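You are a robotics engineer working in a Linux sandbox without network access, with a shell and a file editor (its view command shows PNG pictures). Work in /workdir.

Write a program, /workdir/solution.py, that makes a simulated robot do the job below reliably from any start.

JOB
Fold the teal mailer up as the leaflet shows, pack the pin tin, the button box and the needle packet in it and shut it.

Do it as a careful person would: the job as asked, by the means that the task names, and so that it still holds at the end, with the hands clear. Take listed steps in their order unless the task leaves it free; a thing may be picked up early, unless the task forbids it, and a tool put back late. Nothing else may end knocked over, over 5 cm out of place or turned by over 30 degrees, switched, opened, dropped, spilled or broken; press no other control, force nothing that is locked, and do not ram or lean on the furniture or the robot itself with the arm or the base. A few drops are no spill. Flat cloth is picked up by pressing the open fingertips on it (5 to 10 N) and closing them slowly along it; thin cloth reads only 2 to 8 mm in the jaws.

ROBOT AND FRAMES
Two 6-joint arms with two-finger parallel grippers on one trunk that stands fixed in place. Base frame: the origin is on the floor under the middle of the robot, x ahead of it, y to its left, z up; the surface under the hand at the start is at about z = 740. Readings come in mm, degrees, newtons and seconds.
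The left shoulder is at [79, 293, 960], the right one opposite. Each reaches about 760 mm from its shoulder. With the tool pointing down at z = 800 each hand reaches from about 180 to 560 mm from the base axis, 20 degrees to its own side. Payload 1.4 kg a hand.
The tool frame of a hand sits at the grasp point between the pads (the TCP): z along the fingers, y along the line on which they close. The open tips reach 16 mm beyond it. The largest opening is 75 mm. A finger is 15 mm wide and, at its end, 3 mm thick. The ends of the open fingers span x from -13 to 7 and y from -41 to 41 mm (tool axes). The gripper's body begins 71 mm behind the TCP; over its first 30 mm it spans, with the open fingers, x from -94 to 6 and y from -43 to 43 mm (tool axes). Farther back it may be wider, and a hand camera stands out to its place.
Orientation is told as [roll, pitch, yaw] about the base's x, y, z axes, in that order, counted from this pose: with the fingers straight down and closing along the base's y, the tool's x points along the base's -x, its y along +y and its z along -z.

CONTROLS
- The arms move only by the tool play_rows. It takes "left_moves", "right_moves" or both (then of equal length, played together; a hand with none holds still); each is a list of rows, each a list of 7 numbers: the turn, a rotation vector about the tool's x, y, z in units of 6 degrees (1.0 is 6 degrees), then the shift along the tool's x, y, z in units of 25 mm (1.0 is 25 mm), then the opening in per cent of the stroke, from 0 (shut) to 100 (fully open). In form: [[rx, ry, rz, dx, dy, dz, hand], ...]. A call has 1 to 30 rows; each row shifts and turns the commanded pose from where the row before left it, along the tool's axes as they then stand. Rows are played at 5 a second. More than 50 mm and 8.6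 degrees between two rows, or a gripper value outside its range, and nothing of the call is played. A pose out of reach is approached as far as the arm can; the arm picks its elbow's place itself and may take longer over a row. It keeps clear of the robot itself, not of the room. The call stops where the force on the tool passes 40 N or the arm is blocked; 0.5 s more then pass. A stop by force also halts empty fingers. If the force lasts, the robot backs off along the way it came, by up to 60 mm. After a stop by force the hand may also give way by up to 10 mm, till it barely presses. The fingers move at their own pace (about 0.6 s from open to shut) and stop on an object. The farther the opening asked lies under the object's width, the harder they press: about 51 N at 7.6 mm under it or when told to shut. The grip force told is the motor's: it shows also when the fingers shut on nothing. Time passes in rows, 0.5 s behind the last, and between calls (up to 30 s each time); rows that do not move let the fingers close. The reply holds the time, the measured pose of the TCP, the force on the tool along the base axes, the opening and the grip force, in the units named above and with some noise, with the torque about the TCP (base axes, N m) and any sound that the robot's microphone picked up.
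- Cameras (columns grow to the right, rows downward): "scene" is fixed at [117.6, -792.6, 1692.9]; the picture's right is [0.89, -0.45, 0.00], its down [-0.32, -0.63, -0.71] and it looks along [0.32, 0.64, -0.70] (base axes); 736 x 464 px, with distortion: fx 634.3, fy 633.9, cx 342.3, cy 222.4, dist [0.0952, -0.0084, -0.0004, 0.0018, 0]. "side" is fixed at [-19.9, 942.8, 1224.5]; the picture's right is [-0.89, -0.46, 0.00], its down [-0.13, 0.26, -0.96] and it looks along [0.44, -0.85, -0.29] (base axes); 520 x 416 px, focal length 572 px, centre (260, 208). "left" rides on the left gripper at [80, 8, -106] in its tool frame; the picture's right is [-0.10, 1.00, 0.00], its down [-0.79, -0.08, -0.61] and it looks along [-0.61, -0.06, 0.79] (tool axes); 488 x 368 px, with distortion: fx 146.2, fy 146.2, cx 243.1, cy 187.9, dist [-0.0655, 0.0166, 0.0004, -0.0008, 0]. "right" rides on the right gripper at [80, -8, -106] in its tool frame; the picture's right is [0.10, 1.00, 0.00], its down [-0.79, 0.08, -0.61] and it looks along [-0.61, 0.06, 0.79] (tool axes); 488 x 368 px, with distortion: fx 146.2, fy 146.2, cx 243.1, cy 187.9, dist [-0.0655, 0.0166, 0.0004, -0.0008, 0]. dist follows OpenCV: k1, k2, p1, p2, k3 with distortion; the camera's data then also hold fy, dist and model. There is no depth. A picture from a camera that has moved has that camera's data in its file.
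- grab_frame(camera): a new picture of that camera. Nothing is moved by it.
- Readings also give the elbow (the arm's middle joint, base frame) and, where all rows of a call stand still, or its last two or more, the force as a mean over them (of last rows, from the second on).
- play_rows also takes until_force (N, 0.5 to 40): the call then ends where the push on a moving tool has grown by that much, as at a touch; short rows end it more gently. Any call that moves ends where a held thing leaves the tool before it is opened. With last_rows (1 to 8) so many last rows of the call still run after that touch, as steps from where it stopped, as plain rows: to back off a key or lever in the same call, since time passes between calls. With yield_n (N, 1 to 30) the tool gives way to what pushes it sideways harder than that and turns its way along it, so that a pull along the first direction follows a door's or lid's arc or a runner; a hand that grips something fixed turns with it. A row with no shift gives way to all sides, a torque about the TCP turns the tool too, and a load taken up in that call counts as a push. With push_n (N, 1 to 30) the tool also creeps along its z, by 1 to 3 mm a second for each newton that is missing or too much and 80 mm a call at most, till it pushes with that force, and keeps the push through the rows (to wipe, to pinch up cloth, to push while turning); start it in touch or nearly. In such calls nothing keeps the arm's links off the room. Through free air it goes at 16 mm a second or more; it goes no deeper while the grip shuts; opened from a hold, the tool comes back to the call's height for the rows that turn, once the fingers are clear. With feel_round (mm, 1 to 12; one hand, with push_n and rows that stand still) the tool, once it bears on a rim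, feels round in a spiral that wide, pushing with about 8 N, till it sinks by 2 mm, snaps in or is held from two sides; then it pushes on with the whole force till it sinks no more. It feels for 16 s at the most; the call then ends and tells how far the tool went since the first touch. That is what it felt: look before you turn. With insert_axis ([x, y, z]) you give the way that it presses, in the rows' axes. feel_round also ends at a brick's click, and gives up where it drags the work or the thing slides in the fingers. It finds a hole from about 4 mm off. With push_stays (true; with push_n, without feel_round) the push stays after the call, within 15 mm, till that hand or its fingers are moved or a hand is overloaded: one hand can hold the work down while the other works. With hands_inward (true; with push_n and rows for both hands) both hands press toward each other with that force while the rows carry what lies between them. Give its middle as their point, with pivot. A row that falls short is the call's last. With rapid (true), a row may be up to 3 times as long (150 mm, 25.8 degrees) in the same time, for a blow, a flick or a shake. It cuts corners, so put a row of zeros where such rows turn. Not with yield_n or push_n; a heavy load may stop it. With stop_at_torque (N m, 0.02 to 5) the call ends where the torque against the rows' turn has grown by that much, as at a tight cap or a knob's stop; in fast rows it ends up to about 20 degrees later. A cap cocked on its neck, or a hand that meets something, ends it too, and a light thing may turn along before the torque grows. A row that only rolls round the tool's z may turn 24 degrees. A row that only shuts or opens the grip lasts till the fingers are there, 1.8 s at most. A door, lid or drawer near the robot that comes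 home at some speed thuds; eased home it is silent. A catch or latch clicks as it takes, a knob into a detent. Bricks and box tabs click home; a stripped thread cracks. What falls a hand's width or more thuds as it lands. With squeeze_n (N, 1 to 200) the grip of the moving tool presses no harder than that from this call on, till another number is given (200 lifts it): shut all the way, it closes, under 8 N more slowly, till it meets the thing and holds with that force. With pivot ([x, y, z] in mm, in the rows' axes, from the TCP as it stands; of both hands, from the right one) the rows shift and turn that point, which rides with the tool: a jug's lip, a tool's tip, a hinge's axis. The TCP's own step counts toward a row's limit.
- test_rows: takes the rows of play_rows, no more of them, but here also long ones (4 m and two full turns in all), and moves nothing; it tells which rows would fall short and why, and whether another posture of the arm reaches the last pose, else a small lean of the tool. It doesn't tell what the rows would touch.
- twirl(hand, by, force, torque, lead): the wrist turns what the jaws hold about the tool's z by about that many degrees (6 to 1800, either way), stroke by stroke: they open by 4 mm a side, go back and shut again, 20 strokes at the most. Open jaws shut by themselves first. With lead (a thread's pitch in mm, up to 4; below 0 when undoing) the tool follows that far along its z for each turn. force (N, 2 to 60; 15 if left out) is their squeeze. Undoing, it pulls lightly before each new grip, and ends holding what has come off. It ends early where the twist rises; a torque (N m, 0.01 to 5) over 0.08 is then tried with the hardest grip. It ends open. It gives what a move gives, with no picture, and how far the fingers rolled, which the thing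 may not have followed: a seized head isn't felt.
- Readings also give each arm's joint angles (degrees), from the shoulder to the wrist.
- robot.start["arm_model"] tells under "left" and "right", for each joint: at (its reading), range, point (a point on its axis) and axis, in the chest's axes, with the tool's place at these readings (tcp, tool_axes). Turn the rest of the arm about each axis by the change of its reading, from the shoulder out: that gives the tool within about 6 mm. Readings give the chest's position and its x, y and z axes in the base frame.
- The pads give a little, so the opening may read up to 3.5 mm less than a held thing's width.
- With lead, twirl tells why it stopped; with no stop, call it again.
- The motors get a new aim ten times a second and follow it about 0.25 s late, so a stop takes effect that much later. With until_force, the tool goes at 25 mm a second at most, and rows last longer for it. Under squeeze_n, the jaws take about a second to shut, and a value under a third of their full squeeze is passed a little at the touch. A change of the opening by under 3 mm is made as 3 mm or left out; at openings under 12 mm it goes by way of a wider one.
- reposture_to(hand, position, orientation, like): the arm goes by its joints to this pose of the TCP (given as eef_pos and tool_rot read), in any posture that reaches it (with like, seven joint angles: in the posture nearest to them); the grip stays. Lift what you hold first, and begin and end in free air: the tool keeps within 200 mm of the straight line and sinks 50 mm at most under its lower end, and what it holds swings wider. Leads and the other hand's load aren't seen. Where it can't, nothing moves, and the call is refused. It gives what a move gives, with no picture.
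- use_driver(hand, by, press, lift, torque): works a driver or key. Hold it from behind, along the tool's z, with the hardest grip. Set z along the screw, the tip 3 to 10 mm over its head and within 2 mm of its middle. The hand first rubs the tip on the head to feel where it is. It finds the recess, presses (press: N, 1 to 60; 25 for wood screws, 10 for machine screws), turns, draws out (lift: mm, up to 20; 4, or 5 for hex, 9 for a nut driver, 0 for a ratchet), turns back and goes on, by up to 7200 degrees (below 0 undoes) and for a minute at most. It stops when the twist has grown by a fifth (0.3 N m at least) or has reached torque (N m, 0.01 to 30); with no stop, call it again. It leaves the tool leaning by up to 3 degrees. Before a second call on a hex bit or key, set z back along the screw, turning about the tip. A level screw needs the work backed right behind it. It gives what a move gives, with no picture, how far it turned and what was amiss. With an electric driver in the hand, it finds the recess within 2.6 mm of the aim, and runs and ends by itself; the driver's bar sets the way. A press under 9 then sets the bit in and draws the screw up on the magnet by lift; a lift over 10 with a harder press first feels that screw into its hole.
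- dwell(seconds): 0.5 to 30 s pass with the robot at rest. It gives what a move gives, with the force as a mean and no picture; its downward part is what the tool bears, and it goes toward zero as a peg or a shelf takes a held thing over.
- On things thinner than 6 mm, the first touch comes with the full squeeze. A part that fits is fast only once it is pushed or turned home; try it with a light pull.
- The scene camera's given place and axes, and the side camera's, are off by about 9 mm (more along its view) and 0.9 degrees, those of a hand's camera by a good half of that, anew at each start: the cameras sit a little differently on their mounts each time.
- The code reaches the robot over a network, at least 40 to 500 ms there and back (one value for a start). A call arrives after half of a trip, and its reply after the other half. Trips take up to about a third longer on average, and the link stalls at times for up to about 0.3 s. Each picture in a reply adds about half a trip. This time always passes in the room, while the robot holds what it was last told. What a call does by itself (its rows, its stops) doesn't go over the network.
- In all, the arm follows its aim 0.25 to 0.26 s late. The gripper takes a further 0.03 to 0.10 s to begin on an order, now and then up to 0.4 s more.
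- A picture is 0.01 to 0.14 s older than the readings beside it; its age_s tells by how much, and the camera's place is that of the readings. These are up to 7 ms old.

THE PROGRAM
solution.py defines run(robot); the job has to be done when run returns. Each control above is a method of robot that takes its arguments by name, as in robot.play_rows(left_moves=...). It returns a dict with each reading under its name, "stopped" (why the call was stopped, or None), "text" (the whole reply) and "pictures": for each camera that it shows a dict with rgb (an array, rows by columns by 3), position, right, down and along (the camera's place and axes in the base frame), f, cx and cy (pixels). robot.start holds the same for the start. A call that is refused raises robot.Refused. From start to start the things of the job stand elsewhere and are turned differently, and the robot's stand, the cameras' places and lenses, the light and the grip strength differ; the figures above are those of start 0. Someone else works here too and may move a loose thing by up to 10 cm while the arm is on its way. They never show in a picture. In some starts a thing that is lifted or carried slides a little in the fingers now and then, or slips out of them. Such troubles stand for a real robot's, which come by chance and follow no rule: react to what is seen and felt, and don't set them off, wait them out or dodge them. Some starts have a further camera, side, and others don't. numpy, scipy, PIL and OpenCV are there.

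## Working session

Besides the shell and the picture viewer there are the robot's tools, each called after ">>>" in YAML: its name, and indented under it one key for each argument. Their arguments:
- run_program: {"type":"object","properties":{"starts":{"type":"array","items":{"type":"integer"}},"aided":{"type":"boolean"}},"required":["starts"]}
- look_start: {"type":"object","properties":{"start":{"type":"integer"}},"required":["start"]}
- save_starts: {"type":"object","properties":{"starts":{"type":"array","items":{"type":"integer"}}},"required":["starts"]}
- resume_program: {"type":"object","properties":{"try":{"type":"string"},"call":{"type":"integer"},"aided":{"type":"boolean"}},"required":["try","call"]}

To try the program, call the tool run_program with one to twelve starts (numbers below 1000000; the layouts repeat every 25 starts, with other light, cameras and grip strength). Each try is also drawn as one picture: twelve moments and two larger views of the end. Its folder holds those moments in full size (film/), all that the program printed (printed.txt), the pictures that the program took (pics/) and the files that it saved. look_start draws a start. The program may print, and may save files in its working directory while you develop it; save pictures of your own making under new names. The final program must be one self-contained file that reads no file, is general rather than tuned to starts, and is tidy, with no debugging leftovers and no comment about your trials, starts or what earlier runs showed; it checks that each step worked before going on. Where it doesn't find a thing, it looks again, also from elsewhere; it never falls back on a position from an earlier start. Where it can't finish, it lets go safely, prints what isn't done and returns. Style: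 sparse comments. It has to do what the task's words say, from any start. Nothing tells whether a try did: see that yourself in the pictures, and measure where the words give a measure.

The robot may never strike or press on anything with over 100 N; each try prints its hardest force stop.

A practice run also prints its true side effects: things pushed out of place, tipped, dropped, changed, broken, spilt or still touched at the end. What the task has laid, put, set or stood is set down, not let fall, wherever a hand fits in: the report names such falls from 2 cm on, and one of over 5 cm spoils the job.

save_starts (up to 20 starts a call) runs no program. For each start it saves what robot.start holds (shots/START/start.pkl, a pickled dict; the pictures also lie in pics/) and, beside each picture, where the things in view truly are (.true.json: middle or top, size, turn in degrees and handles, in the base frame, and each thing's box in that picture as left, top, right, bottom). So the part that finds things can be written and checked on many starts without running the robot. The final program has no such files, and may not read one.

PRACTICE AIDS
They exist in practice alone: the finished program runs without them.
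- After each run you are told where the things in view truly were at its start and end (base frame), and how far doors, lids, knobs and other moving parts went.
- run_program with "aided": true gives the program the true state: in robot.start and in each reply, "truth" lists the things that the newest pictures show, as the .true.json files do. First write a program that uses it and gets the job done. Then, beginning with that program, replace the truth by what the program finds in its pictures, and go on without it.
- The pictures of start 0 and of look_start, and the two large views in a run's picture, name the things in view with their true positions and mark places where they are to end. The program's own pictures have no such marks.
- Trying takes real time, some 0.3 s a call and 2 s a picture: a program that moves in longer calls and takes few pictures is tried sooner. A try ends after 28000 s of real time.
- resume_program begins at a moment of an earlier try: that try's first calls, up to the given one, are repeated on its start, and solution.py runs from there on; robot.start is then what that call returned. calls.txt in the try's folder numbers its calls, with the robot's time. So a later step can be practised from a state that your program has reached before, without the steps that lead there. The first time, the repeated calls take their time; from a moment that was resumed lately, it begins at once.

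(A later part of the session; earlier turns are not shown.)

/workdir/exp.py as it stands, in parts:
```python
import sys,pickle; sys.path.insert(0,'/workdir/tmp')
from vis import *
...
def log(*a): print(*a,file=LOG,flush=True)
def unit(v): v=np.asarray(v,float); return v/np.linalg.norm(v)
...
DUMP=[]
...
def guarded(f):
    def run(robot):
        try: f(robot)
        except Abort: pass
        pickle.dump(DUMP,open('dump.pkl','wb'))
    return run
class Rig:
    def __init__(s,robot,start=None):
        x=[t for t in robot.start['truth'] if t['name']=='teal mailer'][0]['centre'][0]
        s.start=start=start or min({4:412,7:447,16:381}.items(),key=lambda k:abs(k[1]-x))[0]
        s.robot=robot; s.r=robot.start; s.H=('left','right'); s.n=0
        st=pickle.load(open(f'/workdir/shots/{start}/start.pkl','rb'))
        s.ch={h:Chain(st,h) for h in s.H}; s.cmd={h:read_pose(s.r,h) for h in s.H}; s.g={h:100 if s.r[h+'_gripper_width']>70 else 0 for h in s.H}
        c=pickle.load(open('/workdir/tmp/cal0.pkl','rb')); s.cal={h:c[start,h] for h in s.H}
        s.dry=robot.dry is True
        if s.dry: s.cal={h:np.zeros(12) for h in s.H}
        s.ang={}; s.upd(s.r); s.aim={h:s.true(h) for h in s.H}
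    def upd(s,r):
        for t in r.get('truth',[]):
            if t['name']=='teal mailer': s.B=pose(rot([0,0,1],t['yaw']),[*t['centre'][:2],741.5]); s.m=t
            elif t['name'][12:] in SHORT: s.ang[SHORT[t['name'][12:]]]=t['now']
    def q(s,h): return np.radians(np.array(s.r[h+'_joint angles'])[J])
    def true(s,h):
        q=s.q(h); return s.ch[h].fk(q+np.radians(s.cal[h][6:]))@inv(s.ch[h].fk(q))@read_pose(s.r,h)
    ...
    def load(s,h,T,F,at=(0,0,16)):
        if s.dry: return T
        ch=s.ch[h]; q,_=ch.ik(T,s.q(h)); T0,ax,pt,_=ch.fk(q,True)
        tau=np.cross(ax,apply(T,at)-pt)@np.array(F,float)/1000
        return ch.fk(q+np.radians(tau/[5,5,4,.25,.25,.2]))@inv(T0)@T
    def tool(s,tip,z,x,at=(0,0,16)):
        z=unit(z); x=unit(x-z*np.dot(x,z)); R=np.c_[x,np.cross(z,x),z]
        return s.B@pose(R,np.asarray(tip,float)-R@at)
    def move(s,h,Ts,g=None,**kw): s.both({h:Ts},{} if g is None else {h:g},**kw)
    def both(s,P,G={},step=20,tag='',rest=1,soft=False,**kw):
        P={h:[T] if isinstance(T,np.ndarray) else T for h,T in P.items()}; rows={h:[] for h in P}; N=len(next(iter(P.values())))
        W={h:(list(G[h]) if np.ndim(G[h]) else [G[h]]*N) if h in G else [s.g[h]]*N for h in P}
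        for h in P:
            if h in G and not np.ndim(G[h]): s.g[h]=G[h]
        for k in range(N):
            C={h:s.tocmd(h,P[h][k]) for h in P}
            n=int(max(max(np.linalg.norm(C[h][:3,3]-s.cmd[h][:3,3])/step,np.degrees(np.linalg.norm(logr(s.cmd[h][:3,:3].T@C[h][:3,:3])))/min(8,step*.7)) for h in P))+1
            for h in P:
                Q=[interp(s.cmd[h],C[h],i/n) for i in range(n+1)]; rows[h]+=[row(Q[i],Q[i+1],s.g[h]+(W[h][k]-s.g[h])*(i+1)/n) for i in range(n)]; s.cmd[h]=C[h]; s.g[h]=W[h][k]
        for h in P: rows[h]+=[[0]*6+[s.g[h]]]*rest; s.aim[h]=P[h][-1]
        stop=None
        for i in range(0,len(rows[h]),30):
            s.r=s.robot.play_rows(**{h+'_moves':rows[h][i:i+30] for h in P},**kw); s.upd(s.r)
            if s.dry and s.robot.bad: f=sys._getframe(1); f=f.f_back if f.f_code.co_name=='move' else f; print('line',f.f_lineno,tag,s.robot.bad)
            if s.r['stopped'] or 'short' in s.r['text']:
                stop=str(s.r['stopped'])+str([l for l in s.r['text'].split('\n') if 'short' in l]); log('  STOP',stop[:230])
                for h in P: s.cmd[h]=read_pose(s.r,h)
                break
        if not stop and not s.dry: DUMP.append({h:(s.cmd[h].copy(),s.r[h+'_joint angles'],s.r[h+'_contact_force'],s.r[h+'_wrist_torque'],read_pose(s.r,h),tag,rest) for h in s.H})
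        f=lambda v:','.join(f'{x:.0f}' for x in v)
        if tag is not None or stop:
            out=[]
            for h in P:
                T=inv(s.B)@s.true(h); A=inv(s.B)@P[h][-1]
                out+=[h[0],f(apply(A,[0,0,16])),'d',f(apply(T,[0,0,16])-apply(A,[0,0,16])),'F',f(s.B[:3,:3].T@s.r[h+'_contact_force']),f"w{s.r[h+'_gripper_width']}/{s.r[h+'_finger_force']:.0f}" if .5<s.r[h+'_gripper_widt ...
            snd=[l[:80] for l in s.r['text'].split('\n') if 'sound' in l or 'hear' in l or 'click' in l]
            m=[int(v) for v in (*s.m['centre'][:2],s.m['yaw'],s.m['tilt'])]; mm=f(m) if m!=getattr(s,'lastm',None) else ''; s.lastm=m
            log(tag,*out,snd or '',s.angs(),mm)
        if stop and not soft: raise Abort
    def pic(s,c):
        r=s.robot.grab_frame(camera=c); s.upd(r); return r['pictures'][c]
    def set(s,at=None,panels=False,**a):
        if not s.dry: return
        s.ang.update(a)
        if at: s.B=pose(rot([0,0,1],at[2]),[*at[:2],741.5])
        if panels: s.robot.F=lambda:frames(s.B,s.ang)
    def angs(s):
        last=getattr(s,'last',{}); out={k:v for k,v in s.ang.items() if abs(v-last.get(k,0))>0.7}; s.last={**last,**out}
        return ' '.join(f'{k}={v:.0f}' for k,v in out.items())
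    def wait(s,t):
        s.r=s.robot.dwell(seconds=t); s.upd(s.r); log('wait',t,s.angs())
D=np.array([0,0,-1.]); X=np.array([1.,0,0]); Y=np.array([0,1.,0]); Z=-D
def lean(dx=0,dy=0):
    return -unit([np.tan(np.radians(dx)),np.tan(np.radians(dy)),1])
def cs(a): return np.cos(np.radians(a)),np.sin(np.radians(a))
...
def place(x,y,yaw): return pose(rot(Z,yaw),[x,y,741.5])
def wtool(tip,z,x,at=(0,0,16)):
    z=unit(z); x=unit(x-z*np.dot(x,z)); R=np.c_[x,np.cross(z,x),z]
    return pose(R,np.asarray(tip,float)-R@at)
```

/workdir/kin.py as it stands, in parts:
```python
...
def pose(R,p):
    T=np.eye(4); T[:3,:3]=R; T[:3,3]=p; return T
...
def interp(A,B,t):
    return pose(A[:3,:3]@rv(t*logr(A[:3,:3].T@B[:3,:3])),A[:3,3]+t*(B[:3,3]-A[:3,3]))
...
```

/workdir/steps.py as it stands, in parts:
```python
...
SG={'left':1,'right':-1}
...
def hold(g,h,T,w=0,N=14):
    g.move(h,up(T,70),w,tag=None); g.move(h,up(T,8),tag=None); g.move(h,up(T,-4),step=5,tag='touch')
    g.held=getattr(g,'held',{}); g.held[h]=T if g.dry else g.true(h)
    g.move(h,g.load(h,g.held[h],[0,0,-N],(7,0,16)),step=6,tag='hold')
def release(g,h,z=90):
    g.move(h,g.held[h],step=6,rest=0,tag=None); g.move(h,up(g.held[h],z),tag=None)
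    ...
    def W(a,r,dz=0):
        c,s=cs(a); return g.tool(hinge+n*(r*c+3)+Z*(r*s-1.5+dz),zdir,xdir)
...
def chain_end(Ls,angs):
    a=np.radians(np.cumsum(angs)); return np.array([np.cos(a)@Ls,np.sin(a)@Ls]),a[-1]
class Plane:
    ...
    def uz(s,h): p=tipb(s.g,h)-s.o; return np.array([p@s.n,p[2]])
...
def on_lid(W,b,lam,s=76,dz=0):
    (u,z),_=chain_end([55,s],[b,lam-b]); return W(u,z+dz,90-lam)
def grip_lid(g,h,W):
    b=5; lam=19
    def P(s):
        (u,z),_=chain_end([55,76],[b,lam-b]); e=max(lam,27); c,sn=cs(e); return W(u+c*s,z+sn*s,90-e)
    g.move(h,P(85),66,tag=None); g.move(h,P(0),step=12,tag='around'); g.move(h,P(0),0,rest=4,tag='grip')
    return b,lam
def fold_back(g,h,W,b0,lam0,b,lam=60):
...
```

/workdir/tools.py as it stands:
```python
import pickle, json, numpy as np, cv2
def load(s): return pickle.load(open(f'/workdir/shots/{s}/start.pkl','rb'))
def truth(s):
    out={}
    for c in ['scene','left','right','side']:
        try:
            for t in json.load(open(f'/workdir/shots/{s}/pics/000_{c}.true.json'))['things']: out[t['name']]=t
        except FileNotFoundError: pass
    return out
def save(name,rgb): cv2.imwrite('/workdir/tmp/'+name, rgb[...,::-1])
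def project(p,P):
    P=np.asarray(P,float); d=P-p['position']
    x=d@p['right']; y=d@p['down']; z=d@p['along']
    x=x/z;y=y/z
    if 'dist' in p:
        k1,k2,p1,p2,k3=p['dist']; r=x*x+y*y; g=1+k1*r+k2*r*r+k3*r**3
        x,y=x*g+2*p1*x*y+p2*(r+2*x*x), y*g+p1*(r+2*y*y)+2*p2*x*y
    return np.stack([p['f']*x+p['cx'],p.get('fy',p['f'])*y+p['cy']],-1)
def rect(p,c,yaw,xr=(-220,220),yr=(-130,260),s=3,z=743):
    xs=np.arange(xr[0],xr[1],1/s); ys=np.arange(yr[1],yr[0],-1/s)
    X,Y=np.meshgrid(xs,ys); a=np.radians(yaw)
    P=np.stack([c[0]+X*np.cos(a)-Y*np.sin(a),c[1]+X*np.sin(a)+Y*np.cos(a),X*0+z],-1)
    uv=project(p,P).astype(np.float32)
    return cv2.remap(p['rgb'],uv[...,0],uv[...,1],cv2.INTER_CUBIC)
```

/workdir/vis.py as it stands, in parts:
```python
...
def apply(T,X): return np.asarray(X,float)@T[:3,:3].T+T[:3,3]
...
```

>>> resume_program:
  try: "runs/026_start16"
  call: 12
  aided: true

```text
start 16: the program ran to its end; ended at 61 s after 18 calls; force stops 0; side effects: parcel is still touched; parcel front is still touched; picture: runs/034_start16/film.png
truly, at the start (base frame, mm): teal mailer middle [381.0, -85.0, 741.0], turned -96.0 degrees; pin tin middle [453.0, 193.0, 748.0], turned 127.0 degrees; teal mailer inside top [385.0, -85.0, 743.0], turned -96.0 degrees; button box middle [558.0, 167.0, 748.0], turned -42.0 degrees; needle packet middle [563.0, 77.0, 748.0], turned 71.0 degrees; teal mailer front wall middle [308.0, -77.0, 741.0], turned to -0.0 degrees (shut 90.0, open 0.0); teal mailer left front ear middle [319.0, 17.0, 741.0], turned to -0.0 degrees (shut 90.0, open 0.0); teal mailer right front ear middle [299.0, -172.0, 741.0], turned to -0.0 degrees (shut 90.0, open 0.0); teal mailer left outer wall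 middle [392.0, 21.0, 741.0], turned to -0.0 degrees (shut 90.0, open 0.0); teal mailer right outer wall middle [370.0, -190.0, 741.0], turned to -0.0 degrees (shut 90.0, open 0.0); teal mailer back wall middle [455.0, -92.0, 741.0], turned to -0.0 degrees (shut 90.0, open 0.0); teal mailer left wall top middle [395.0, 52.0, 741.0], turned to -0.0 degrees (shut 90.0, open 0.0); teal mailer right wall top middle [367.0, -221.0, 741.0], turned to -0.0 degrees (shut 90.0, open 0.0); teal mailer left back ear middle [463.0, 2.0, 741.0], turned to 0.0 degrees (shut 90.0, open 0.0); teal mailer right back ear middle [444.0, -186.0, 741.0], turned to 0.0 degrees (shut 90.0, open 0.0); teal mailer left inner wall middle [398.0, 81.0, 741.0], turned to -0.0 degrees (shut 90.0, open 0.0)
truly, at the end (base frame, mm): teal mailer middle [383.0, -87.0, 741.0], turned -164.0 degrees; pin tin middle [453.0, 193.0, 748.0], turned 127.0 degrees; teal mailer inside top [384.0, -91.0, 743.0], turned -164.0 degrees; button box middle [558.0, 167.0, 748.0], turned -42.0 degrees; needle packet middle [563.0, 77.0, 748.0], turned 71.0 degrees; teal mailer front wall middle [363.0, -17.0, 745.0], turned to 8.0 degrees (shut 90.0, open 0.0); teal mailer back wall middle [404.0, -159.0, 741.0], turned to 0.0 degrees (shut 90.0, open 0.0); teal mailer right front ear middle [272.0, -44.0, 745.0], turned to 0.1 degrees (shut 90.0, open 0.0); teal mailer right back ear middle [312.0, -183.0, 742.0], turned to 0.4 degrees (shut 90.0, open 0.0); teal mailer right outer wall middle [281.0, -116.0, 742.0], turned to 0.1 degrees (shut 90.0, open 0.0); teal mailer left back ear middle [494.0, -131.0, 742.0], turned to 0.2 degrees (shut 90.0, open 0.0); teal mailer left outer wall middle [485.0, -58.0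, 742.0], turned to 0.0 degrees (shut 90.0, open 0.0); teal mailer lid middle [423.0, -228.0, 742.0], turned to 0.1 degrees (shut 90.0, open 0.0); teal mailer left front ear middle [455.0, 8.0, 745.0], turned to 0.1 degrees (shut 90.0, open 0.0); teal mailer right wall top middle [252.0, -125.0, 742.0], turned to -0.0 degrees (shut 90.0, open 0.0); teal mailer left wall top middle [515.0, -50.0, 742.0], turned to 0.0 degrees (shut 90.0, open 0.0)
truly, parts that move: teal mailer front wall turns from 90 (shut) to 0 (open) degrees: -0 at the start, -0 to 8 on the way, 8 at the end; teal mailer left front ear turns from 90 (shut) to 0 (open) degrees: -0 at the start, -0 to 0.1 on the way, 0.1 at the end; teal mailer right front ear turns from 90 (shut) to 0 (open) degrees: -0 at the start, -0 to 0.1 on the way, 0.1 at the end; teal mailer left outer wall turns from 90 (shut) to 0 (open) degrees: -0 at the start, -0 to -0 on the way, 0 at the end; teal mailer right outer wall turns from 90 (shut) to 0 (open) degrees: -0 at the start, -0 to 0.1 on the way, 0.1 at the end; teal mailer back wall turns from 90 (shut) to 0 (open) degrees: -0 at the start, -0 to -0 on the way, 0 at the end; teal mailer left wall top turns from 90 (shut) to 0 (open) degrees: -0 at the start, -0 to -0 on the way, 0 at the end; teal mailer right wall top turns from 90 (shut) to 0 (open) degrees: -0 at the start, -0 to -0 on the way, -0 at the end
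```

```bash
cd /workdir; ./lg
```

```text
== 034_start16 30 60.6 s dwel
touch r 1,19,1 d 1,-2,3 F 1,1,3 383,-87,-164,0
hold r 24,27,-10 d -19,-9,11 F 0,0,14 
land l 30,-111,-6 d -0,-1,3 F 1,-2,3 
pre l 25,-85,-4 d 2,-16,2 F 0,-6,3 
z-3 l 25,-85,-1 d 2,-16,-1 F -1,-3,2 
 front -0.0 48.2
wait 1 
 front -0.0 49.9 [ 27.5 -101.3 -1.3]
z0 l 25,-85,2 d 2,-16,-3 F -0,-4,-2 
 front 0.4 50.9
wait 1 
 front 0.6 52.6 [ 27.4 -100.9 -0.1]
z3 l 25,-85,5 d 2,-16,-3 F -0,-4,-2 front=4 
 front 3.5 53.5
wait 1 
 front 3.7 55.3 [ 27.4 -100.6 2.9]
z6 l 25,-85,8 d 2,-15,-3 F -0,-4,-3 front=6 
 front 6.0 56.2
wait 1 
 front 6.2 58.0 [ 27.5 -100.2 5.2]
z9 l 25,-85,11 d 2,-15,-4 F 1,-3,-3 front=8 
 front 7.8 58.9
wait 1 
 front 8.0 60.6 [ 27.1 -100. 7.6]
```

```bash
cd /workdir
cat >> steps.py <<'E'
def drag2(g,to,L,N=12):
    B0=g.B.copy(); B1=place(*to)
    def P(t,dz,f=0):
        out={}
        for h in SG:
            p=np.array([*L[h],1.5]); v=unit(apply(interp(B0,B1,t+.05),p)-apply(interp(B0,B1,t-.05),p))
            T=wtool(apply(interp(B0,B1,t),p)+Z*dz,lean(-8,12*SG[h]),-X); out[h]=g.load(h,T,f*(-Z*N+v*2.5)) if f else T
        return out
    g.both(P(0,70),{h:0 for h in SG},tag=None); g.both(P(0,8),tag=None); g.both(P(0,-3),step=4,tag='touch')
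    Q=[P(t,0,1) for t in np.linspace(0,1,10)]
    g.both({h:[q[h] for q in Q] for h in SG},step=10,tag='drag')
    g.both(P(1,12),step=6,tag=None); g.both(P(1,100),tag='dragged'); g.set(at=to)
def front_wall(g,x=25,b=147):
    hold(g,'right',g.tool([x,22,1.5],lean(0,30),X))
    h='left'; W=Plane(g,[x,-46.5,0],-Y,X,0); n=g.B[:3,:3]@W.n; A=(0,0,16); L=58
    def P(u,z,f=0,ln=0,a=0): c,s=cs(a); return g.load(h,W(u,z,ln,A),f*(-n*c-Z*s))
    g.move(h,P(L+6,40),0,tag=None); g.move(h,P(L+6,6),0,tag=None); g.move(h,P(L+6,-5.5),0,step=4,tag='land')
    g.move(h,P(L,-6,4.5),step=4,rest=0,tag='pre')
    def edge(a,d): c,s=cs(a); return 55*c+1.5*s+3.5,55*s-1.5*c-d
    g.move(h,[P(*edge(a,d),f) for a,d,f in((8,0,4.5),(16,0,4.5),(25,1,4.5),(35,3,4),(45,5,3.5))],step=8,rest=0,tag='lift')
    g.move(h,[P(*edge(a,d),f,l) for a,d,f,l in((60,8,3.5,5),(75,10,3.5,10),(90,10,3.5,15))],step=8,rest=0,tag='raise')
    def face(a,r=45): c,s=cs(a); return r*c+3*s,r*s-3*c
    g.move(h,[P(*face(a),3.5,l,a-90) for a,l in((105,18),(120,20),(135,20))],step=8,rest=0,tag='push')
    want=np.array(face(b)); aim=want.copy(); c,s=cs(b); m=np.array([-s,c])
    for k in range(4):
        g.move(h,P(*aim,4,20,b-90),step=6,tag='over')
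        e=(want-W.uz(h))@m
        if e<1 or g.dry: break
        aim+=m*e
    g.wait(8)
    g.move(h,[P(*face(a),0,l) for a,l in((130,20),(105,20),(80,20))]+[P(30,90,0,20)],step=12,tag='off'); g.set(front=88,panels=True)
    release(g,'right')
def back_wall(g):
    g.move('right',g.tool([0,200,110],D,X),0,tag=None)
    hold(g,'left',g.tool([0,-14,1.5],lean(0,-14),X)); g.pic('right')
    h='right'; W=Plane(g,[0,46.5,0],Y,X,0); Ls=[55,89.8,48.7]; L=196.5; A=(0,0,16); n=g.B[:3,:3]@Y
    g.move(h,W(L+6,40,0,A),0,tag=None); g.move(h,W(L+6,6,0,A),0,tag=None); g.move(h,W(L+6,-5.5,0,A),0,step=4,tag='land')
    g.move(h,g.load(h,W(L,-5,0,A),-n*2.5),step=4,rest=0,tag='pre')
    Ts=[]
    for t,l in((4,0),(10,0),(18,5),(30,20),(45,35),(60,45),(75,48)):
        (u,z),a=chain_end(Ls,np.array([.48,.39,.13])*t); Ts.append(g.load(h,W(u+3,z-1.5-l/8,l,A),-n*2.5))
    g.move(h,Ts,step=12,rest=0,tag='arc')
    g.move(h,[W(150,125,48),W(195,85,52),W(225,75,55)],step=14,tag='off')
    b,lam=grip_lid(g,h,W); fold_back(g,h,W,b,lam,147)
    g.move(h,[on_lid(W,x,l) for x,l in((130,58),(110,50),(88,38))],step=10,tag='back')
    g.move(h,g.aim[h],66,rest=3,tag='open'); g.move(h,g.aim[h]@pose(np.eye(3),[0,0,-90]),tag='away'); g.set(back=84,lid=-50)
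    release(g,'left',130)
E
cat > solution.py <<'E'
import sys; sys.path.insert(0,'/workdir')
from steps import *
START=16
@guarded
def run(robot):
    g=Rig(robot,START); g.set(at=(383,-87,-164))
    drag2(g,(390,-70,-180),{'left':(0,-70),'right':(0,165)})
    front_wall(g)
    back_wall(g)
E
python3 dry.py 16
```

```text
line 17 None [r-base 0 finger@0]
line 13 touch [l-front 0 finger@59] [l-base 0 finger@0] [l-fearL 0 finger@59]
line 15 hold [l-base 0 finger@0] [l-front 0 finger@59] [l-fearL 1 finger@59]
line 115 pre [r-tuck 0 finger@6]
line 119 arc [r-tuck 1 finger@0]
line 61 None [right ik 3 j4]
line 17 None [l-base 0 finger@0] [l-front 0 finger@59] [l-fearL 1 finger@59]
```

>>> resume_program:
  try: "runs/026_start16"
  call: 12
  aided: true

```text
start 16: the program ran to its end; ended at 104 s after 34 calls; force stops 0; side effects: parcel is still touched; picture: runs/035_start16/film.png
truly, at the start (base frame, mm): teal mailer middle [381.0, -85.0, 741.0], turned -96.0 degrees; pin tin middle [453.0, 193.0, 748.0], turned 127.0 degrees; teal mailer inside top [385.0, -85.0, 743.0], turned -96.0 degrees; button box middle [558.0, 167.0, 748.0], turned -42.0 degrees; needle packet middle [563.0, 77.0, 748.0], turned 71.0 degrees; teal mailer front wall middle [308.0, -77.0, 741.0], turned to -0.0 degrees (shut 90.0, open 0.0); teal mailer left front ear middle [319.0, 17.0, 741.0], turned to -0.0 degrees (shut 90.0, open 0.0); teal mailer right front ear middle [299.0, -172.0, 741.0], turned to -0.0 degrees (shut 90.0, open 0.0); teal mailer left outer wall middle [392.0, 21.0, 741.0], turned to -0.0 degrees (shut 90.0, open 0.0); teal mailer right outer wall middle [370.0, -190.0, 741.0], turned to -0.0 degrees (shut 90.0, open 0.0);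 teal mailer back wall middle [455.0, -92.0, 741.0], turned to -0.0 degrees (shut 90.0, open 0.0); teal mailer left wall top middle [395.0, 52.0, 741.0], turned to -0.0 degrees (shut 90.0, open 0.0); teal mailer right wall top middle [367.0, -221.0, 741.0], turned to -0.0 degrees (shut 90.0, open 0.0); teal mailer left back ear middle [463.0, 2.0, 741.0], turned to 0.0 degrees (shut 90.0, open 0.0); teal mailer right back ear middle [444.0, -186.0, 741.0], turned to 0.0 degrees (shut 90.0, open 0.0); teal mailer left inner wall middle [398.0, 81.0, 741.0], turned to -0.0 degrees (shut 90.0, open 0.0)
truly, at the end (base frame, mm): teal mailer middle [385.0, -72.0, 741.0], turned -173.0 degrees; pin tin middle [453.0, 193.0, 748.0], turned 127.0 degrees; teal mailer inside top [385.0, -76.0, 743.0], turned -173.0 degrees; button box middle [558.0, 167.0, 748.0], turned -42.0 degrees; needle packet middle [563.0, 77.0, 748.0], turned 71.0 degrees; teal mailer front wall middle [376.0, 1.0, 742.0], turned to 0.0 degrees (shut 90.0, open 0.0); teal mailer back wall middle [394.0, -145.0, 742.0], turned to 0.1 degrees (shut 90.0, open 0.0); teal mailer tuck flap middle [411.0, -285.0, 743.0], turned to 1.1 degrees (shut 90.0, open 0.0); teal mailer left outer wall middle [490.0, -59.0, 742.0], turned to 0.1 degrees (shut 90.0, open 0.0); teal mailer left front ear middle [470.0, 12.0, 742.0], turned to 0.1 degrees (shut 90.0, open 0.0); teal mailer right outer wall middle [280.0, -85.0, 742.0], turned to 0.0 degrees (shut 90.0, open 0.0); teal mailer right front ear middle [282.0, -11.0, 742.0], turned to 0.1 degrees (shut 90.0, open 0.0); ribbon reel middle [404.0, -445.0, 778.0], turned 0.0 degrees; ribbon reel middle [458.0, -445.0, 778.0], turned 0.0 degrees; teal mailer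 left back ear middle [488.0, -132.0, 742.0], turned to 0.1 degrees (shut 90.0, open 0.0); teal mailer right back ear middle [299.0, -155.0, 742.0], turned to 0.4 degrees (shut 90.0, open 0.0)
truly, parts that move: teal mailer front wall turns from 90 (shut) to 0 (open) degrees: -0 at the start, -0 to 0.1 on the way, 0 at the end; teal mailer left front ear turns from 90 (shut) to 0 (open) degrees: -0 at the start, -0 to 0.1 on the way, 0.1 at the end; teal mailer right front ear turns from 90 (shut) to 0 (open) degrees: -0 at the start, -0 to 0.1 on the way, 0.1 at the end; teal mailer left outer wall turns from 90 (shut) to 0 (open) degrees: -0 at the start, -0 to 0.1 on the way, 0.1 at the end; teal mailer right outer wall turns from 90 (shut) to 0 (open) degrees: -0 at the start, -0.1 to 0.1 on the way, 0 at the end; teal mailer back wall turns from 90 (shut) to 0 (open) degrees: -0 at the start, -0.1 to 0.1 on the way, 0.1 at the end; teal mailer left wall top turns from 90 (shut) to 0 (open) degrees: -0 at the start, -0 to -0 on the way, 0 at the end; teal mailer right wall top turns from 90 (shut) to 0 (open) degrees: -0 at the start, -0 to -0 on the way, -0 at the end
```

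```bash
cd /workdir; ./lg
```

```text
== 035_start16 46 104.2 s pla
touch l 0,-70,-1 d -1,-1,3 F 0,-1,3 r 0,165,-1 d 1,-2,2 F -1,0,1 383,-87,-164,0
drag l -20,-92,-11 d 13,14,10 F 4,1,8 r 38,158,-5 d -32,1,5 F -6,2,10 385,-77,-171,0
dragged l -13,-73,102 d -2,-1,-2 F -0,-0,-1 r 16,160,102 d 2,-2,-1 F 0,0,-0 386,-74,-173,0
touch r 25,22,-2 d 2,-2,3 F 1,3,5 
hold r 25,36,-16 d 3,-15,14 F -1,4,18 
land l 25,-111,-5 d -1,0,3 F -0,1,2 
pre l 19,-85,-4 d 3,-17,1 F 1,-5,3 
lift l 21,-75,34 d -4,0,2 F 1,-2,-1 
raise l 21,-38,50 d -1,-2,-0 F -1,1,-1 
push l 23,-11,34 d -2,-2,2 F 1,0,1 
over l 23,-7,26 d -2,-1,2 F 1,-1,1 
wait 8 
off l 25,-77,90 d -2,-2,-1 F -0,1,-1 386,-73,-173,0
touch l 0,-14,-2 d -2,0,4 F -0,-0,3 385,-72,-173,0
hold l -1,-32,-16 d -1,15,14 F 0,0,15 
land r 0,249,-6 d 1,-3,2 F 1,-1,4 
pre r 1,236,-5 d -0,7,2 F -0,4,6 
arc r 0,140,157 d 3,-2,-1 F -2,1,-0 
 STOP None['right hand out of reach, approached as far as the arm can: row 12 (row 12: joint 4 at its end (1 is at the shoulder); short by 10.0 mm and 1.0 degrees)']
off r -7,272,75 d 2,-21,5 F 3,-1,1 tuck=1 
```

```bash
cd /workdir; cat > solution.py <<'E'
import sys; sys.path.insert(0,'/workdir')
from steps import *
START=16
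@guarded
def run(robot):
    g=Rig(robot,START); g.set(at=(383,-87,-164))
    hold(g,'right',g.tool([25,25,1.5],lean(0,30),X),N=20)
    h='left'; W=Plane(g,[25,-46.5,0],-Y,X,0); n=g.B[:3,:3]@W.n
    for w,f,ln in((0,4,0),(0,8,0),(100,4,10)):
        sg=np.sign(W(0,0,0)[:3,1]@n); A=(0,sg*37.5,16) if w else (0,-sg*3,16); L=55
        def P(u,z,f=0): return g.load(h,W(u,z,ln,A),-n*f,A)
        g.move(h,P(L+6,40),w,tag=None); g.move(h,P(L+6,6),tag=None); g.move(h,P(L+6,-5.5),step=4,tag='land')
        g.move(h,P(L,-6,f),step=4,tag='pre'); out=[]; top=0
        for z in range(-3,34,3):
            g.move(h,P(np.sqrt(L*L-z*z),z,f),step=4,rest=0,tag=None); p=apply(inv(g.B)@g.true(h),A); F=g.B[:3,:3].T@g.r[h+'_contact_force']
            out+=[f"{-46.5-p[1]:.1f},{p[2]:.1f}:{55*np.sin(np.radians(g.ang['front'])):.1f}({F[1]:.0f},{F[2]:.0f})"]; top=max(top,g.ang['front'])
            if g.ang['front']<top-2 or z>6 and top<1: break
        log(*out[:7]); log(*out[7:]); g.move(h,P(L+20,45),tag='off')
        if g.ang['front']>3: break
E
python3 dry.py 16
```

```text
(no output)
```

>>> resume_program:
  try: "runs/026_start16"
  call: 12
  aided: true

```text
start 16: the program ran to its end; ended at 82 s after 37 calls; force stops 0; side effects: parcel is still touched; picture: runs/036_start16/film.png
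truly, at the start (base frame, mm): teal mailer middle [381.0, -85.0, 741.0], turned -96.0 degrees; pin tin middle [453.0, 193.0, 748.0], turned 127.0 degrees; teal mailer inside top [385.0, -85.0, 743.0], turned -96.0 degrees; button box middle [558.0, 167.0, 748.0], turned -42.0 degrees; needle packet middle [563.0, 77.0, 748.0], turned 71.0 degrees; teal mailer front wall middle [308.0, -77.0, 741.0], turned to -0.0 degrees (shut 90.0, open 0.0); teal mailer left front ear middle [319.0, 17.0, 741.0], turned to -0.0 degrees (shut 90.0, open 0.0); teal mailer right front ear middle [299.0, -172.0, 741.0], turned to -0.0 degrees (shut 90.0, open 0.0); teal mailer left outer wall middle [392.0, 21.0, 741.0], turned to -0.0 degrees (shut 90.0, open 0.0); teal mailer right outer wall middle [370.0, -190.0, 741.0], turned to -0.0 degrees (shut 90.0, open 0.0); teal mailer back wall middle [455.0, -92.0, 741.0], turned to -0.0 degrees (shut 90.0, open 0.0); teal mailer left wall top middle [395.0, 52.0, 741.0], turned to -0.0 degrees (shut 90.0, open 0.0); teal mailer right wall top middle [367.0, -221.0, 741.0], turned to -0.0 degrees (shut 90.0, open 0.0); teal mailer left back ear middle [463.0, 2.0, 741.0], turned to 0.0 degrees (shut 90.0, open 0.0); teal mailer right back ear middle [444.0, -186.0, 741.0], turned to 0.0 degrees (shut 90.0, open 0.0); teal mailer left inner wall middle [398.0, 81.0, 741.0], turned to -0.0 degrees (shut 90.0, open 0.0)
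truly, at the end (base frame, mm): teal mailer middle [383.0, -87.0, 741.0], turned -164.0 degrees; pin tin middle [453.0, 193.0, 748.0], turned 127.0 degrees; teal mailer inside top [384.0, -91.0, 743.0], turned -164.0 degrees; button box middle [558.0, 167.0, 748.0], turned -42.0 degrees; needle packet middle [563.0, 77.0, 748.0], turned 71.0 degrees; teal mailer back wall middle [403.0, -158.0, 741.0], turned to 0.0 degrees (shut 90.0, open 0.0); teal mailer front wall middle [363.0, -16.0, 742.0], turned to 0.1 degrees (shut 90.0, open 0.0); teal mailer right back ear middle [311.0, -182.0, 742.0], turned to 0.4 degrees (shut 90.0, open 0.0); teal mailer right outer wall middle [281.0, -116.0, 742.0], turned to 0.1 degrees (shut 90.0, open 0.0); teal mailer right front ear middle [272.0, -43.0, 742.0], turned to 0.1 degrees (shut 90.0, open 0.0); teal mailer lid middle [423.0, -228.0, 742.0], turned to 0.0 degrees (shut 90.0, open 0.0); teal mailer right wall top middle [251.0, -124.0, 742.0], turned to -0.0 degrees (shut 90.0, open 0.0); teal mailer left back ear middle [494.0, -131.0, 742.0], turned to 0.2 degrees (shut 90.0, open 0.0); teal mailer right lid wing middle [339.0, -251.0, 742.0], turned to 0.2 degrees (shut 90.0, open 0.0); teal mailer left outer wall middle [485.0, -58.0, 742.0], turned to 0.0 degrees (shut 90.0, open 0.0); teal mailer left front ear middle [455.0, 9.0, 742.0], turned to 0.1 degrees (shut 90.0, open 0.0)
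truly, parts that move: teal mailer front wall turns from 90 (shut) to 0 (open) degrees: -0 at the start, -0 to 12.4 on the way, 0.1 at the end; teal mailer left front ear turns from 90 (shut) to 0 (open) degrees: -0 at the start, -0 to 0.1 on the way, 0.1 at the end; teal mailer right front ear turns from 90 (shut) to 0 (open) degrees: -0 at the start, -0 to 0.1 on the way, 0.1 at the end; teal mailer left outer wall turns from 90 (shut) to 0 (open) degrees: -0 at the start, -0 to -0 on the way, 0 at the end; teal mailer right outer wall turns from 90 (shut) to 0 (open) degrees: -0 at the start, -0 to 0.1 on the way, 0.1 at the end; teal mailer back wall turns from 90 (shut) to 0 (open) degrees: -0 at the start, -0 to -0 on the way, 0 at the end; teal mailer left wall top turns from 90 (shut) to 0 (open) degrees: -0 at the start, -0 to -0 on the way, 0 at the end; teal mailer right wall top turns from 90 (shut) to 0 (open) degrees: -0 at the start, -0 to -0 on the way, -0 at the end
```

```bash
cd /workdir; ./lg
```

```text
== 036_start16 49 81.5 s play
touch r 25,25,-2 d 1,-2,3 F 1,1,4 383,-87,-164,0
hold r 19,46,-22 d 8,-21,20 F -3,3,22 
land l 25,-111,-5 d -1,-1,3 F 0,-2,3 
pre l 20,-85,-4 d 3,-16,2 F 1,-6,3 
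51.9,-1.2:0.1(-5,0) 51.8,-0.2:0.8(-4,-1) 51.6,2.0:2.6(-4,-2) 51.5,4.4:5.3(-3,-3) 51.0,8.3:8.7(-2,-3) 36.5,14.4:-0.0(2,-1)

off l 25,-125,45 d -1,1,0 F 1,-1,0 
land l 25,-111,-5 d -1,-0,3 F -1,1,4 
pre l 16,-66,0 d 7,-35,-2 F -1,-7,2 
50.5,-0.9:0.0(-8,-1) 50.7,0.7:1.2(-7,-1) 50.0,4.0:4.5(-6,-2) 49.8,6.9:7.3(-8,-2) 49.3,9.7:9.9(-7,-2) 48.9,11.4:11.8(-6,-3) 22.2,19.5:0.1(0,-1)

off l 25,-125,45 d -1,2,1 F -1,2,-1 
land l 25,-71,1 d -3,1,4 F 1,-0,4 
pre l 20,-46,6 d 2,-17,-1 F 0,-6,3 
52.2,-0.7:0.3(-3,-1) 52.1,0.7:0.9(-4,-2) 51.9,2.8:3.2(-4,-3) 51.8,4.8:5.2(-3,-3) 42.5,10.1:0.1(1,-2)

off l 25,-85,52 d -2,1,1 F -1,1,-1 
```

```bash
cd /workdir
python3 - <<'E'
import re
s=open('exp.py').read()
s=s.replace("        pickle.dump(DUMP,open('dump.pkl','wb'))","        pickle.dump(STATE,open('state.pkl','wb'))").replace("DUMP=[]","DUMP=[]; STATE={}")
s=s.replace("""        s.ang={}; s.upd(s.r); s.aim={h:s.true(h) for h in s.H}
""","""        s.ang={}; s.held={}; s.upd(s.r); s.aim={h:s.true(h) for h in s.H}
        if not s.dry:
            import glob
            for f in sorted(glob.glob('/workdir/runs/*/state.pkl'))[::-1]:
                st=pickle.load(open(f,'rb')).get(s.key())
                if st: s.cmd,s.g,s.held,s.aim,s.ang=st; log('state from',f[-30:]); break
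    def key(s): return (s.start,round(s.r['t'],1),*np.round(s.r['left_eef_pos']),*np.round(s.r['right_eef_pos']))
    def keep(s):
        if not s.dry: STATE[s.key()]=copy.deepcopy((s.cmd,s.g,s.held,s.aim,s.ang))
""").replace("import sys,pickle;","import sys,pickle,copy;")
s=s.replace("        f=lambda v:','.join","        s.keep(); f=lambda v:','.join").replace("s.upd(s.r); log('wait',t,s.angs())","s.upd(s.r); s.keep(); log('wait',t,s.angs())")
s=s.replace("""log(tag,*out,""","""log(f"{s.r['t']:.0f}",tag,*out,""")
open('exp.py','w').write(s)
s=open('steps.py').read()
s=s[:s.index('def front_wall')]
s+='''def tuck_lift(g,h,W,pre=8):
    Ls=[55,89.8,48.7]; L=sum(Ls)+3
    g.move(h,W(L+6,40,0),0,tag=None); g.move(h,W(L+6,6,0),0,tag=None); g.move(h,W(L+6,-5.5,0),0,step=4,tag='land')
    g.move(h,[W(L-pre,-4.5,0),W(L-pre,-1.5,0)],0,step=3,rest=0,tag='pre')
    Ts=[]
    for t,l in((8,8),(18,22),(30,35),(45,45),(60,48),(75,48)):
        (u,z),a=chain_end(Ls,np.array([.48,.39,.13])*t); Ts.append(W(u+3-pre*np.cos(a),z-1.5-pre*np.sin(a),l))
    g.move(h,Ts,step=12,rest=0,tag='arc')
    g.move(h,[W(150,125,48),W(195,85,52),W(225,75,55)],step=14,tag='off')
def back_wall(g,side=10):
    g.move('right',g.tool([0,200,110],D,X),0,tag=None)
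    hold(g,'left',g.tool([0,-25,1.5],lean(0,-28),X)); g.pic('right')
    h='right'; W=Plane(g,[0,46.5,0],Y,X,side)
    tuck_lift(g,h,W)
    if not g.dry and g.ang['lid']<6: raise Abort
    b,lam=grip_lid(g,h,W); fold_back(g,h,W,b,lam,147,75)
    g.move(h,[on_lid(W,x,l) for x,l in((130,70),(110,60),(88,50))],step=10,tag='back'); g.set(back=84,lid=-35)
    release(g,'left',130)
    return W
def front_wall(g,W,x=25,b=147):
    B0=g.B.copy(); G=g.aim['right']; piv=np.array([0,46.5,0]); R=rot(X,-14)
    h='left'; V=Plane(g,[x,-46.5,0],-Y,X,0); n=g.B[:3,:3]@V.n; A=(0,0,16)
    def P(u,z,f=0,ln=45,a=0): c,s=cs(a); return B0@inv(g.B)@g.load(h,V(u,z,ln,A),f*(-n*c-Z*s))
    g.move(h,P(95,60),0,tag=None)
    g.move('right',B0@pose(R,piv-R@piv+Z*12)@inv(B0)@G,step=8,tag='tip')
    g.move(h,[P(75,10),P(42,4)],step=12,tag='under')
    g.move('right',G,step=8,tag='lower')
    g.move('right',G,66,rest=3,tag='open'); g.move('right',G@pose(np.eye(3),[0,0,-90]),tag='away')
    g.move('right',B0@inv(g.B)@g.tool([x,40,170],lean(0,14),X),0,tag=None)
    hold(g,'right',g.tool([x,14,1.5],lean(0,14),X))
    def face(a,r=44): c,s=cs(a); return r*c+3*s,r*s-3*c
    B0=g.B.copy()
    g.move(h,[P(*face(a),3,45,a-90) for a in (20,40,60,80,100,120,135)],step=8,rest=0,tag='push')
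    want=np.array(face(b)); aim=want.copy(); c,s=cs(b); m=np.array([-s,c])
    for k in range(4):
        g.move(h,P(*aim,4,45,b-90),step=6,tag='over')
        e=(want-V.uz(h))@m
        if e<1 or g.dry: break
        aim+=m*e
    g.wait(8)
    g.move(h,[P(*face(a)) for a in (130,105,80)]+[P(50,90)],step=12,tag='off'); g.set(front=88,panels=True)
    release(g,'right',130)
'''
open('steps.py','w').write(s)
E
cat > solution.py <<'E'
import sys; sys.path.insert(0,'/workdir')
from steps import *
START=16
@guarded
def run(robot):
    g=Rig(robot,START); g.set(at=(383,-87,-164))
    drag2(g,(385,-65,-196),{'left':(0,-70),'right':(0,165)}); g.set(at=(385,-70,-184))
    W=back_wall(g)
    front_wall(g,W)
E
python3 dry.py 16
```

```text
line 17 None [r-base 0 finger@0] [r-back 2 finger@59] [r-lid 0 rail] [r-wingL 0 rail]
```

```bash
cd /workdir; sed -i 's/g.tool(\[x,40,170\],lean(0,14),X)/g.tool([x,20,170],lean(0,7),X)/; s/g.tool(\[x,14,1.5\],lean(0,14),X)/g.tool([x,13,1.5],lean(0,7),X)/; s/face(a),3,45,a-90/face(a),3,45+max(0,a-100)\/5,a-90/; s/P(\*aim,4,45,b-90)/P(*aim,4,54,b-90)/' steps.py; python3 dry.py 16
```

```text
line 17 None [r-base 0 finger@0]
```

>>> resume_program:
  try: "runs/026_start16"
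  call: 12
  aided: true

```text
start 16: the program ran to its end; ended at 143 s after 46 calls; force stops 0; side effects: none; picture: runs/037_start16/film.png
truly, at the start (base frame, mm): teal mailer middle [381.0, -85.0, 741.0], turned -96.0 degrees; pin tin middle [453.0, 193.0, 748.0], turned 127.0 degrees; teal mailer inside top [385.0, -85.0, 743.0], turned -96.0 degrees; button box middle [558.0, 167.0, 748.0], turned -42.0 degrees; needle packet middle [563.0, 77.0, 748.0], turned 71.0 degrees; teal mailer front wall middle [308.0, -77.0, 741.0], turned to -0.0 degrees (shut 90.0, open 0.0); teal mailer left front ear middle [319.0, 17.0, 741.0], turned to -0.0 degrees (shut 90.0, open 0.0); teal mailer right front ear middle [299.0, -172.0, 741.0], turned to -0.0 degrees (shut 90.0, open 0.0); teal mailer left outer wall middle [392.0, 21.0, 741.0], turned to -0.0 degrees (shut 90.0, open 0.0); teal mailer right outer wall middle [370.0, -190.0, 741.0], turned to -0.0 degrees (shut 90.0, open 0.0); teal mailer back wall middle [455.0, -92.0, 741.0], turned to -0.0 degrees (shut 90.0, open 0.0); teal mailer left wall top middle [395.0, 52.0, 741.0], turned to -0.0 degrees (shut 90.0, open 0.0); teal mailer right wall top middle [367.0, -221.0, 741.0], turned to -0.0 degrees (shut 90.0, open 0.0); teal mailer left back ear middle [463.0, 2.0, 741.0], turned to 0.0 degrees (shut 90.0, open 0.0); teal mailer right back ear middle [444.0, -186.0, 741.0], turned to 0.0 degrees (shut 90.0, open 0.0); teal mailer left inner wall middle [398.0, 81.0, 741.0], turned to -0.0 degrees (shut 90.0, open 0.0)
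truly, at the end (base frame, mm): teal mailer middle [378.0, -77.0, 742.0], turned 175.0 degrees; pin tin middle [453.0, 193.0, 748.0], turned 127.0 degrees; teal mailer inside top [378.0, -81.0, 743.0], turned 175.0 degrees; button box middle [558.0, 167.0, 748.0], turned -42.0 degrees; needle packet middle [563.0, 77.0, 748.0], turned 71.0 degrees; teal mailer lid middle [371.0, -161.0, 829.0], turned to -34.9 degrees (shut 90.0, open 0.0); teal mailer front wall middle [385.0, -4.0, 742.0], turned to 1.2 degrees (shut 90.0, open 0.0); teal mailer right lid wing middle [284.0, -153.0, 829.0], turned to 0.3 degrees (shut 90.0, open 0.0); teal mailer tuck flap middle [366.0, -208.0, 879.0], turned to -0.4 degrees (shut 90.0, open 0.0); teal mailer right front ear middle [290.0, 3.0, 742.0], turned to 0.2 degrees (shut 90.0, open 0.0); teal mailer back wall middle [374.0, -127.0, 769.0], turned to 82.2 degrees (shut 90.0, open 0.0); teal mailer right back ear middle [279.0, -122.0, 767.0], turned to -10.7 degrees (shut 90.0, open 0.0); teal mailer left lid wing middle [457.0, -169.0, 829.0], turned to 0.4 degrees (shut 90.0, open 0.0); teal mailer left front ear middle [479.0, -13.0, 742.0], turned to 0.1 degrees (shut 90.0, open 0.0); teal mailer right outer wall middle [273.0, -68.0, 741.0], turned to -0.2 degrees (shut 90.0, open 0.0); teal mailer left back ear middle [468.0, -139.0, 767.0], turned to -10.7 degrees (shut 90.0, open 0.0)
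truly, parts that move: teal mailer front wall turns from 90 (shut) to 0 (open) degrees: -0 at the start, -0 to 1.4 on the way, 1.2 at the end; teal mailer left front ear turns from 90 (shut) to 0 (open) degrees: -0 at the start, -0 to 0.1 on the way, 0.1 at the end; teal mailer right front ear turns from 90 (shut) to 0 (open) degrees: -0 at the start, -0 to 0.2 on the way, 0.2 at the end; teal mailer left outer wall turns from 90 (shut) to 0 (open) degrees: -0 at the start, -0 to 0.3 on the way, 0 at the end; teal mailer right outer wall turns from 90 (shut) to 0 (open) degrees: -0 at the start, -0.4 to 0.1 on the way, -0.2 at the end; teal mailer back wall turns from 90 (shut) to 0 (open) degrees: -0 at the start, -0 to 145 on the way, 82.2 at the end; teal mailer left wall top turns from 90 (shut) to 0 (open) degrees: -0 at the start, -0 to -0 on the way, 0 at the end; teal mailer right wall top turns from 90 (shut) to 0 (open) degrees: -0 at the start, -0 to -0 on the way, -0 at the end
```

```bash
cd /workdir; ./lg
```

```text
== 037_start16 58 142.6 s pla
36 touch l 0,-70,-1 d -1,-1,3 F 0,-1,3 r 0,165,-1 d 1,-2,2 F -1,0,1 383,-87,-164,0
40 drag l -26,-86,-10 d 16,8,9 F 4,-0,10 r 50,161,-4 d -28,-3,4 F -6,0,7 378,-69,178,0
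44 dragged l -17,-72,102 d -1,-2,-1 F 0,-0,-1 r 28,159,102 d 1,-1,-0 F 0,0,-0 381,-68,175,0
51 touch l -0,-25,-3 d -1,-1,3 F 2,-2,5 
52 hold l 2,-46,-20 d -2,18,19 F 1,-1,13 
58 land r -7,249,-4 d 1,-2,2 F -1,-0,4 
60 pre r -7,235,-0 d 1,6,-0 F 1,4,-1 
64 arc r -7,143,153 d -0,1,-1 F -2,2,-1 back=36 lid=29 tuck=7 
68 off r -7,272,76 d 0,-2,0 F 1,-2,0 back=8 tuck=1 
72 around r -7,174,30 d 3,-3,-0 F -1,0,-0 w49.1/0 lid=8 
74 grip r -7,174,30 d 2,-5,5 F -1,1,1 w2.3/60 back=7 lid=17 tuck=2 
80 fold r -8,27,112 d 1,3,4 F 1,2,8 w2.3/60 front=1 back=126 lid=-48 tuck=-2 380,-69,175,0
82 over r -7,20,105 d -0,2,4 F -0,3,8 w2.3/60 back=137 lid=-60 bearL=-4 
 got 139.9 [-44. 35.4]
83 over r -7,19,98 d 0,1,6 F 0,3,12 w2.3/60 back=143 lid=-66 bearL=-16 
 got 145.8 [-46.7 30.9]
84 over r -7,18,97 d -0,1,6 F 3,4,12 w2.3/60 back=144 lid=-68 bearL=-21 
 got 147.1 [-47.3 29.9]
wait 8 back=145 lid=-69 bearL=-24
96 back r -7,96,114 d -1,2,-2 F -1,-1,-1 w2.2/60 back=85 lid=-34 bearL=-11 380,-70,175,0
104 tip r -8,124,110 d -0,-1,-1 F -2,0,-2 w2.2/60 bearR=-11 back=76 lid=-36 tuck=-1 379,-68,175,3
107 under l 24,-90,4 d 0,-2,1 F 3,0,1 lid=-37 
109 lower r -5,98,114 d 0,-1,0 F -0,1,-2 w2.3/60 back=94 380,-68,176,7
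111 open r -5,97,114 d 0,-1,1 F 0,-1,-0 w49.5/0 back=87 lid=-36 380,-69,176,8
112 away r 8,146,182 d -0,-1,1 F 2,-1,-0 w49.5/0 back=82 lid=-35 378,-77,175,0
120 touch r 25,13,-3 d 2,-4,3 F 0,-1,1 
122 hold r 24,18,-9 d 4,-9,8 F -1,-0,14 
125 push l 25,-17,31 d -2,-2,0 F 0,-0,1 
127 over l 25,-13,21 d -2,-3,0 F 1,-1,2 
wait 8 
139 off l 25,-97,90 d -2,-1,-2 F -2,0,-1 
```

```bash
cd /workdir; python3 - <<'E'
s=open('steps.py').read()
s=s[:s.index('def front_wall')]
s=s.replace("fold_back(g,h,W,b,lam,147,75)","fold_back(g,h,W,b,lam,152,75)")
s+='''def front_wall(g,side=10,x=25,b=150):
    W=Plane(g,[0,46.5,0],Y,X,side)
    B0=g.B.copy(); G=g.aim['right']; piv=np.array([0,46.5,0]); R=rot(X,-14)
    h='left'; V=Plane(g,[x,-46.5,0],-Y,X,0); n=g.B[:3,:3]@V.n; A=(0,0,16)
    def P(u,z,f=0,ln=45,a=0): c,s=cs(a); return B0@inv(g.B)@g.load(h,V(u,z,ln,A),f*(-n*c-Z*s))
    def grip(a,dz=-2,r=30): c,s=cs(a); return P(r*c,r*s+dz,0,90-a)
    g.move(h,P(100,90,0,62),80,tag=None)
    g.move('right',B0@pose(R,piv-R@piv+Z*36)@inv(B0)@G,step=8,tag='tip')
    g.move(h,[P(90,44,0,62),P(28,44,0,62)],step=12,tag='around'); g.move(h,g.aim[h],0,rest=4,tag='grip')
    g.both({'right':G,h:grip(30,0)},step=8,tag='lower')
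    g.move(h,[grip(a) for a in range(40,121,10)],step=12,tag='roll'); g.wait(3)
    g.move(h,[grip(a,-1) for a in(100,80,65)],step=12,tag='unroll'); g.move(h,g.aim[h],35,rest=3,tag='open')
    g.move(h,grip(65,0,85),tag='out'); B0=g.B.copy()
    def face(a,r=44): c,s=cs(a); return r*c+3*s,r*s-3*c
    g.move(h,[P(70,55,0,35),P(*face(40),0,35)],0,tag='beside')
    g.move('right',[on_lid(W,100,60),on_lid(W,115,70,73)],step=8,tag='brace')
    g.move(h,[P(*face(a),3,35,a-90) for a in (60,80,100,120,135)],step=8,rest=0,tag='push')
    want=np.array(face(b)); aim=want.copy(); c,s=cs(b); m=np.array([-s,c])
    for k in range(4):
        g.move(h,P(*aim,4,35,b-90),step=6,tag='over')
        e=(want-V.uz(h))@m
        if e<1 or g.dry: break
        aim+=m*e
    g.wait(8)
    g.move(h,[P(*face(a),0,35) for a in (130,105,80)]+[P(50,90,0,35)],step=12,tag='off'); g.set(front=88,panels=True)
    g.move('right',on_lid(W,86,50),step=8,tag='unbrace')
    g.move('right',g.aim['right'],66,rest=3,tag='open'); g.move('right',g.aim['right']@pose(np.eye(3),[0,0,-90]),tag='away')
'''
open('steps.py','w').write(s)
E
cat > solution.py <<'E'
import sys; sys.path.insert(0,'/workdir')
from steps import *
START=16
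@guarded
def run(robot):
    g=Rig(robot,START); g.set(at=(381,-68,175))
    back_wall(g)
    front_wall(g)
E
python3 dry.py 16; sed -n 12,20p runs/037_start16/calls.txt
```

```text
line 119 roll [left ik -47 j3] [arms -14 j5/finger]
line 120 unroll [arms 11 j5/finger] [left ik -25 j3]
line 134 unbrace [r-tuck 0 finger@59] [r-lid 0 finger@0]
12 30.9 s play_rows
13 32.8 s play_rows
14 34.6 s play_rows
15 36.1 s play_rows
16 40.3 s play_rows
17 42.3 s play_rows
18 44.2 s play_rows
19 45.8 s play_rows
20 47.3 s play_rows
```

```bash
cd /workdir; sed -i 's/for a in range(40,121,10)/for a in range(45,96,10)/; s/for a in(100,80,65)/for a in(80,58)/; s/grip(65,0,85)/grip(58,0,85)/; s/P(70,55,0,35),P(\*face(40),0,35)/P(75,50,0,35),P(*face(32),0,35)/; s/on_lid(W,115,70,73)/on_lid(W,120,72,73)/' steps.py; python3 dry.py 16
```

```text
line 134 unbrace [r-tuck 0 finger@59] [r-lid 0 finger@0]
```

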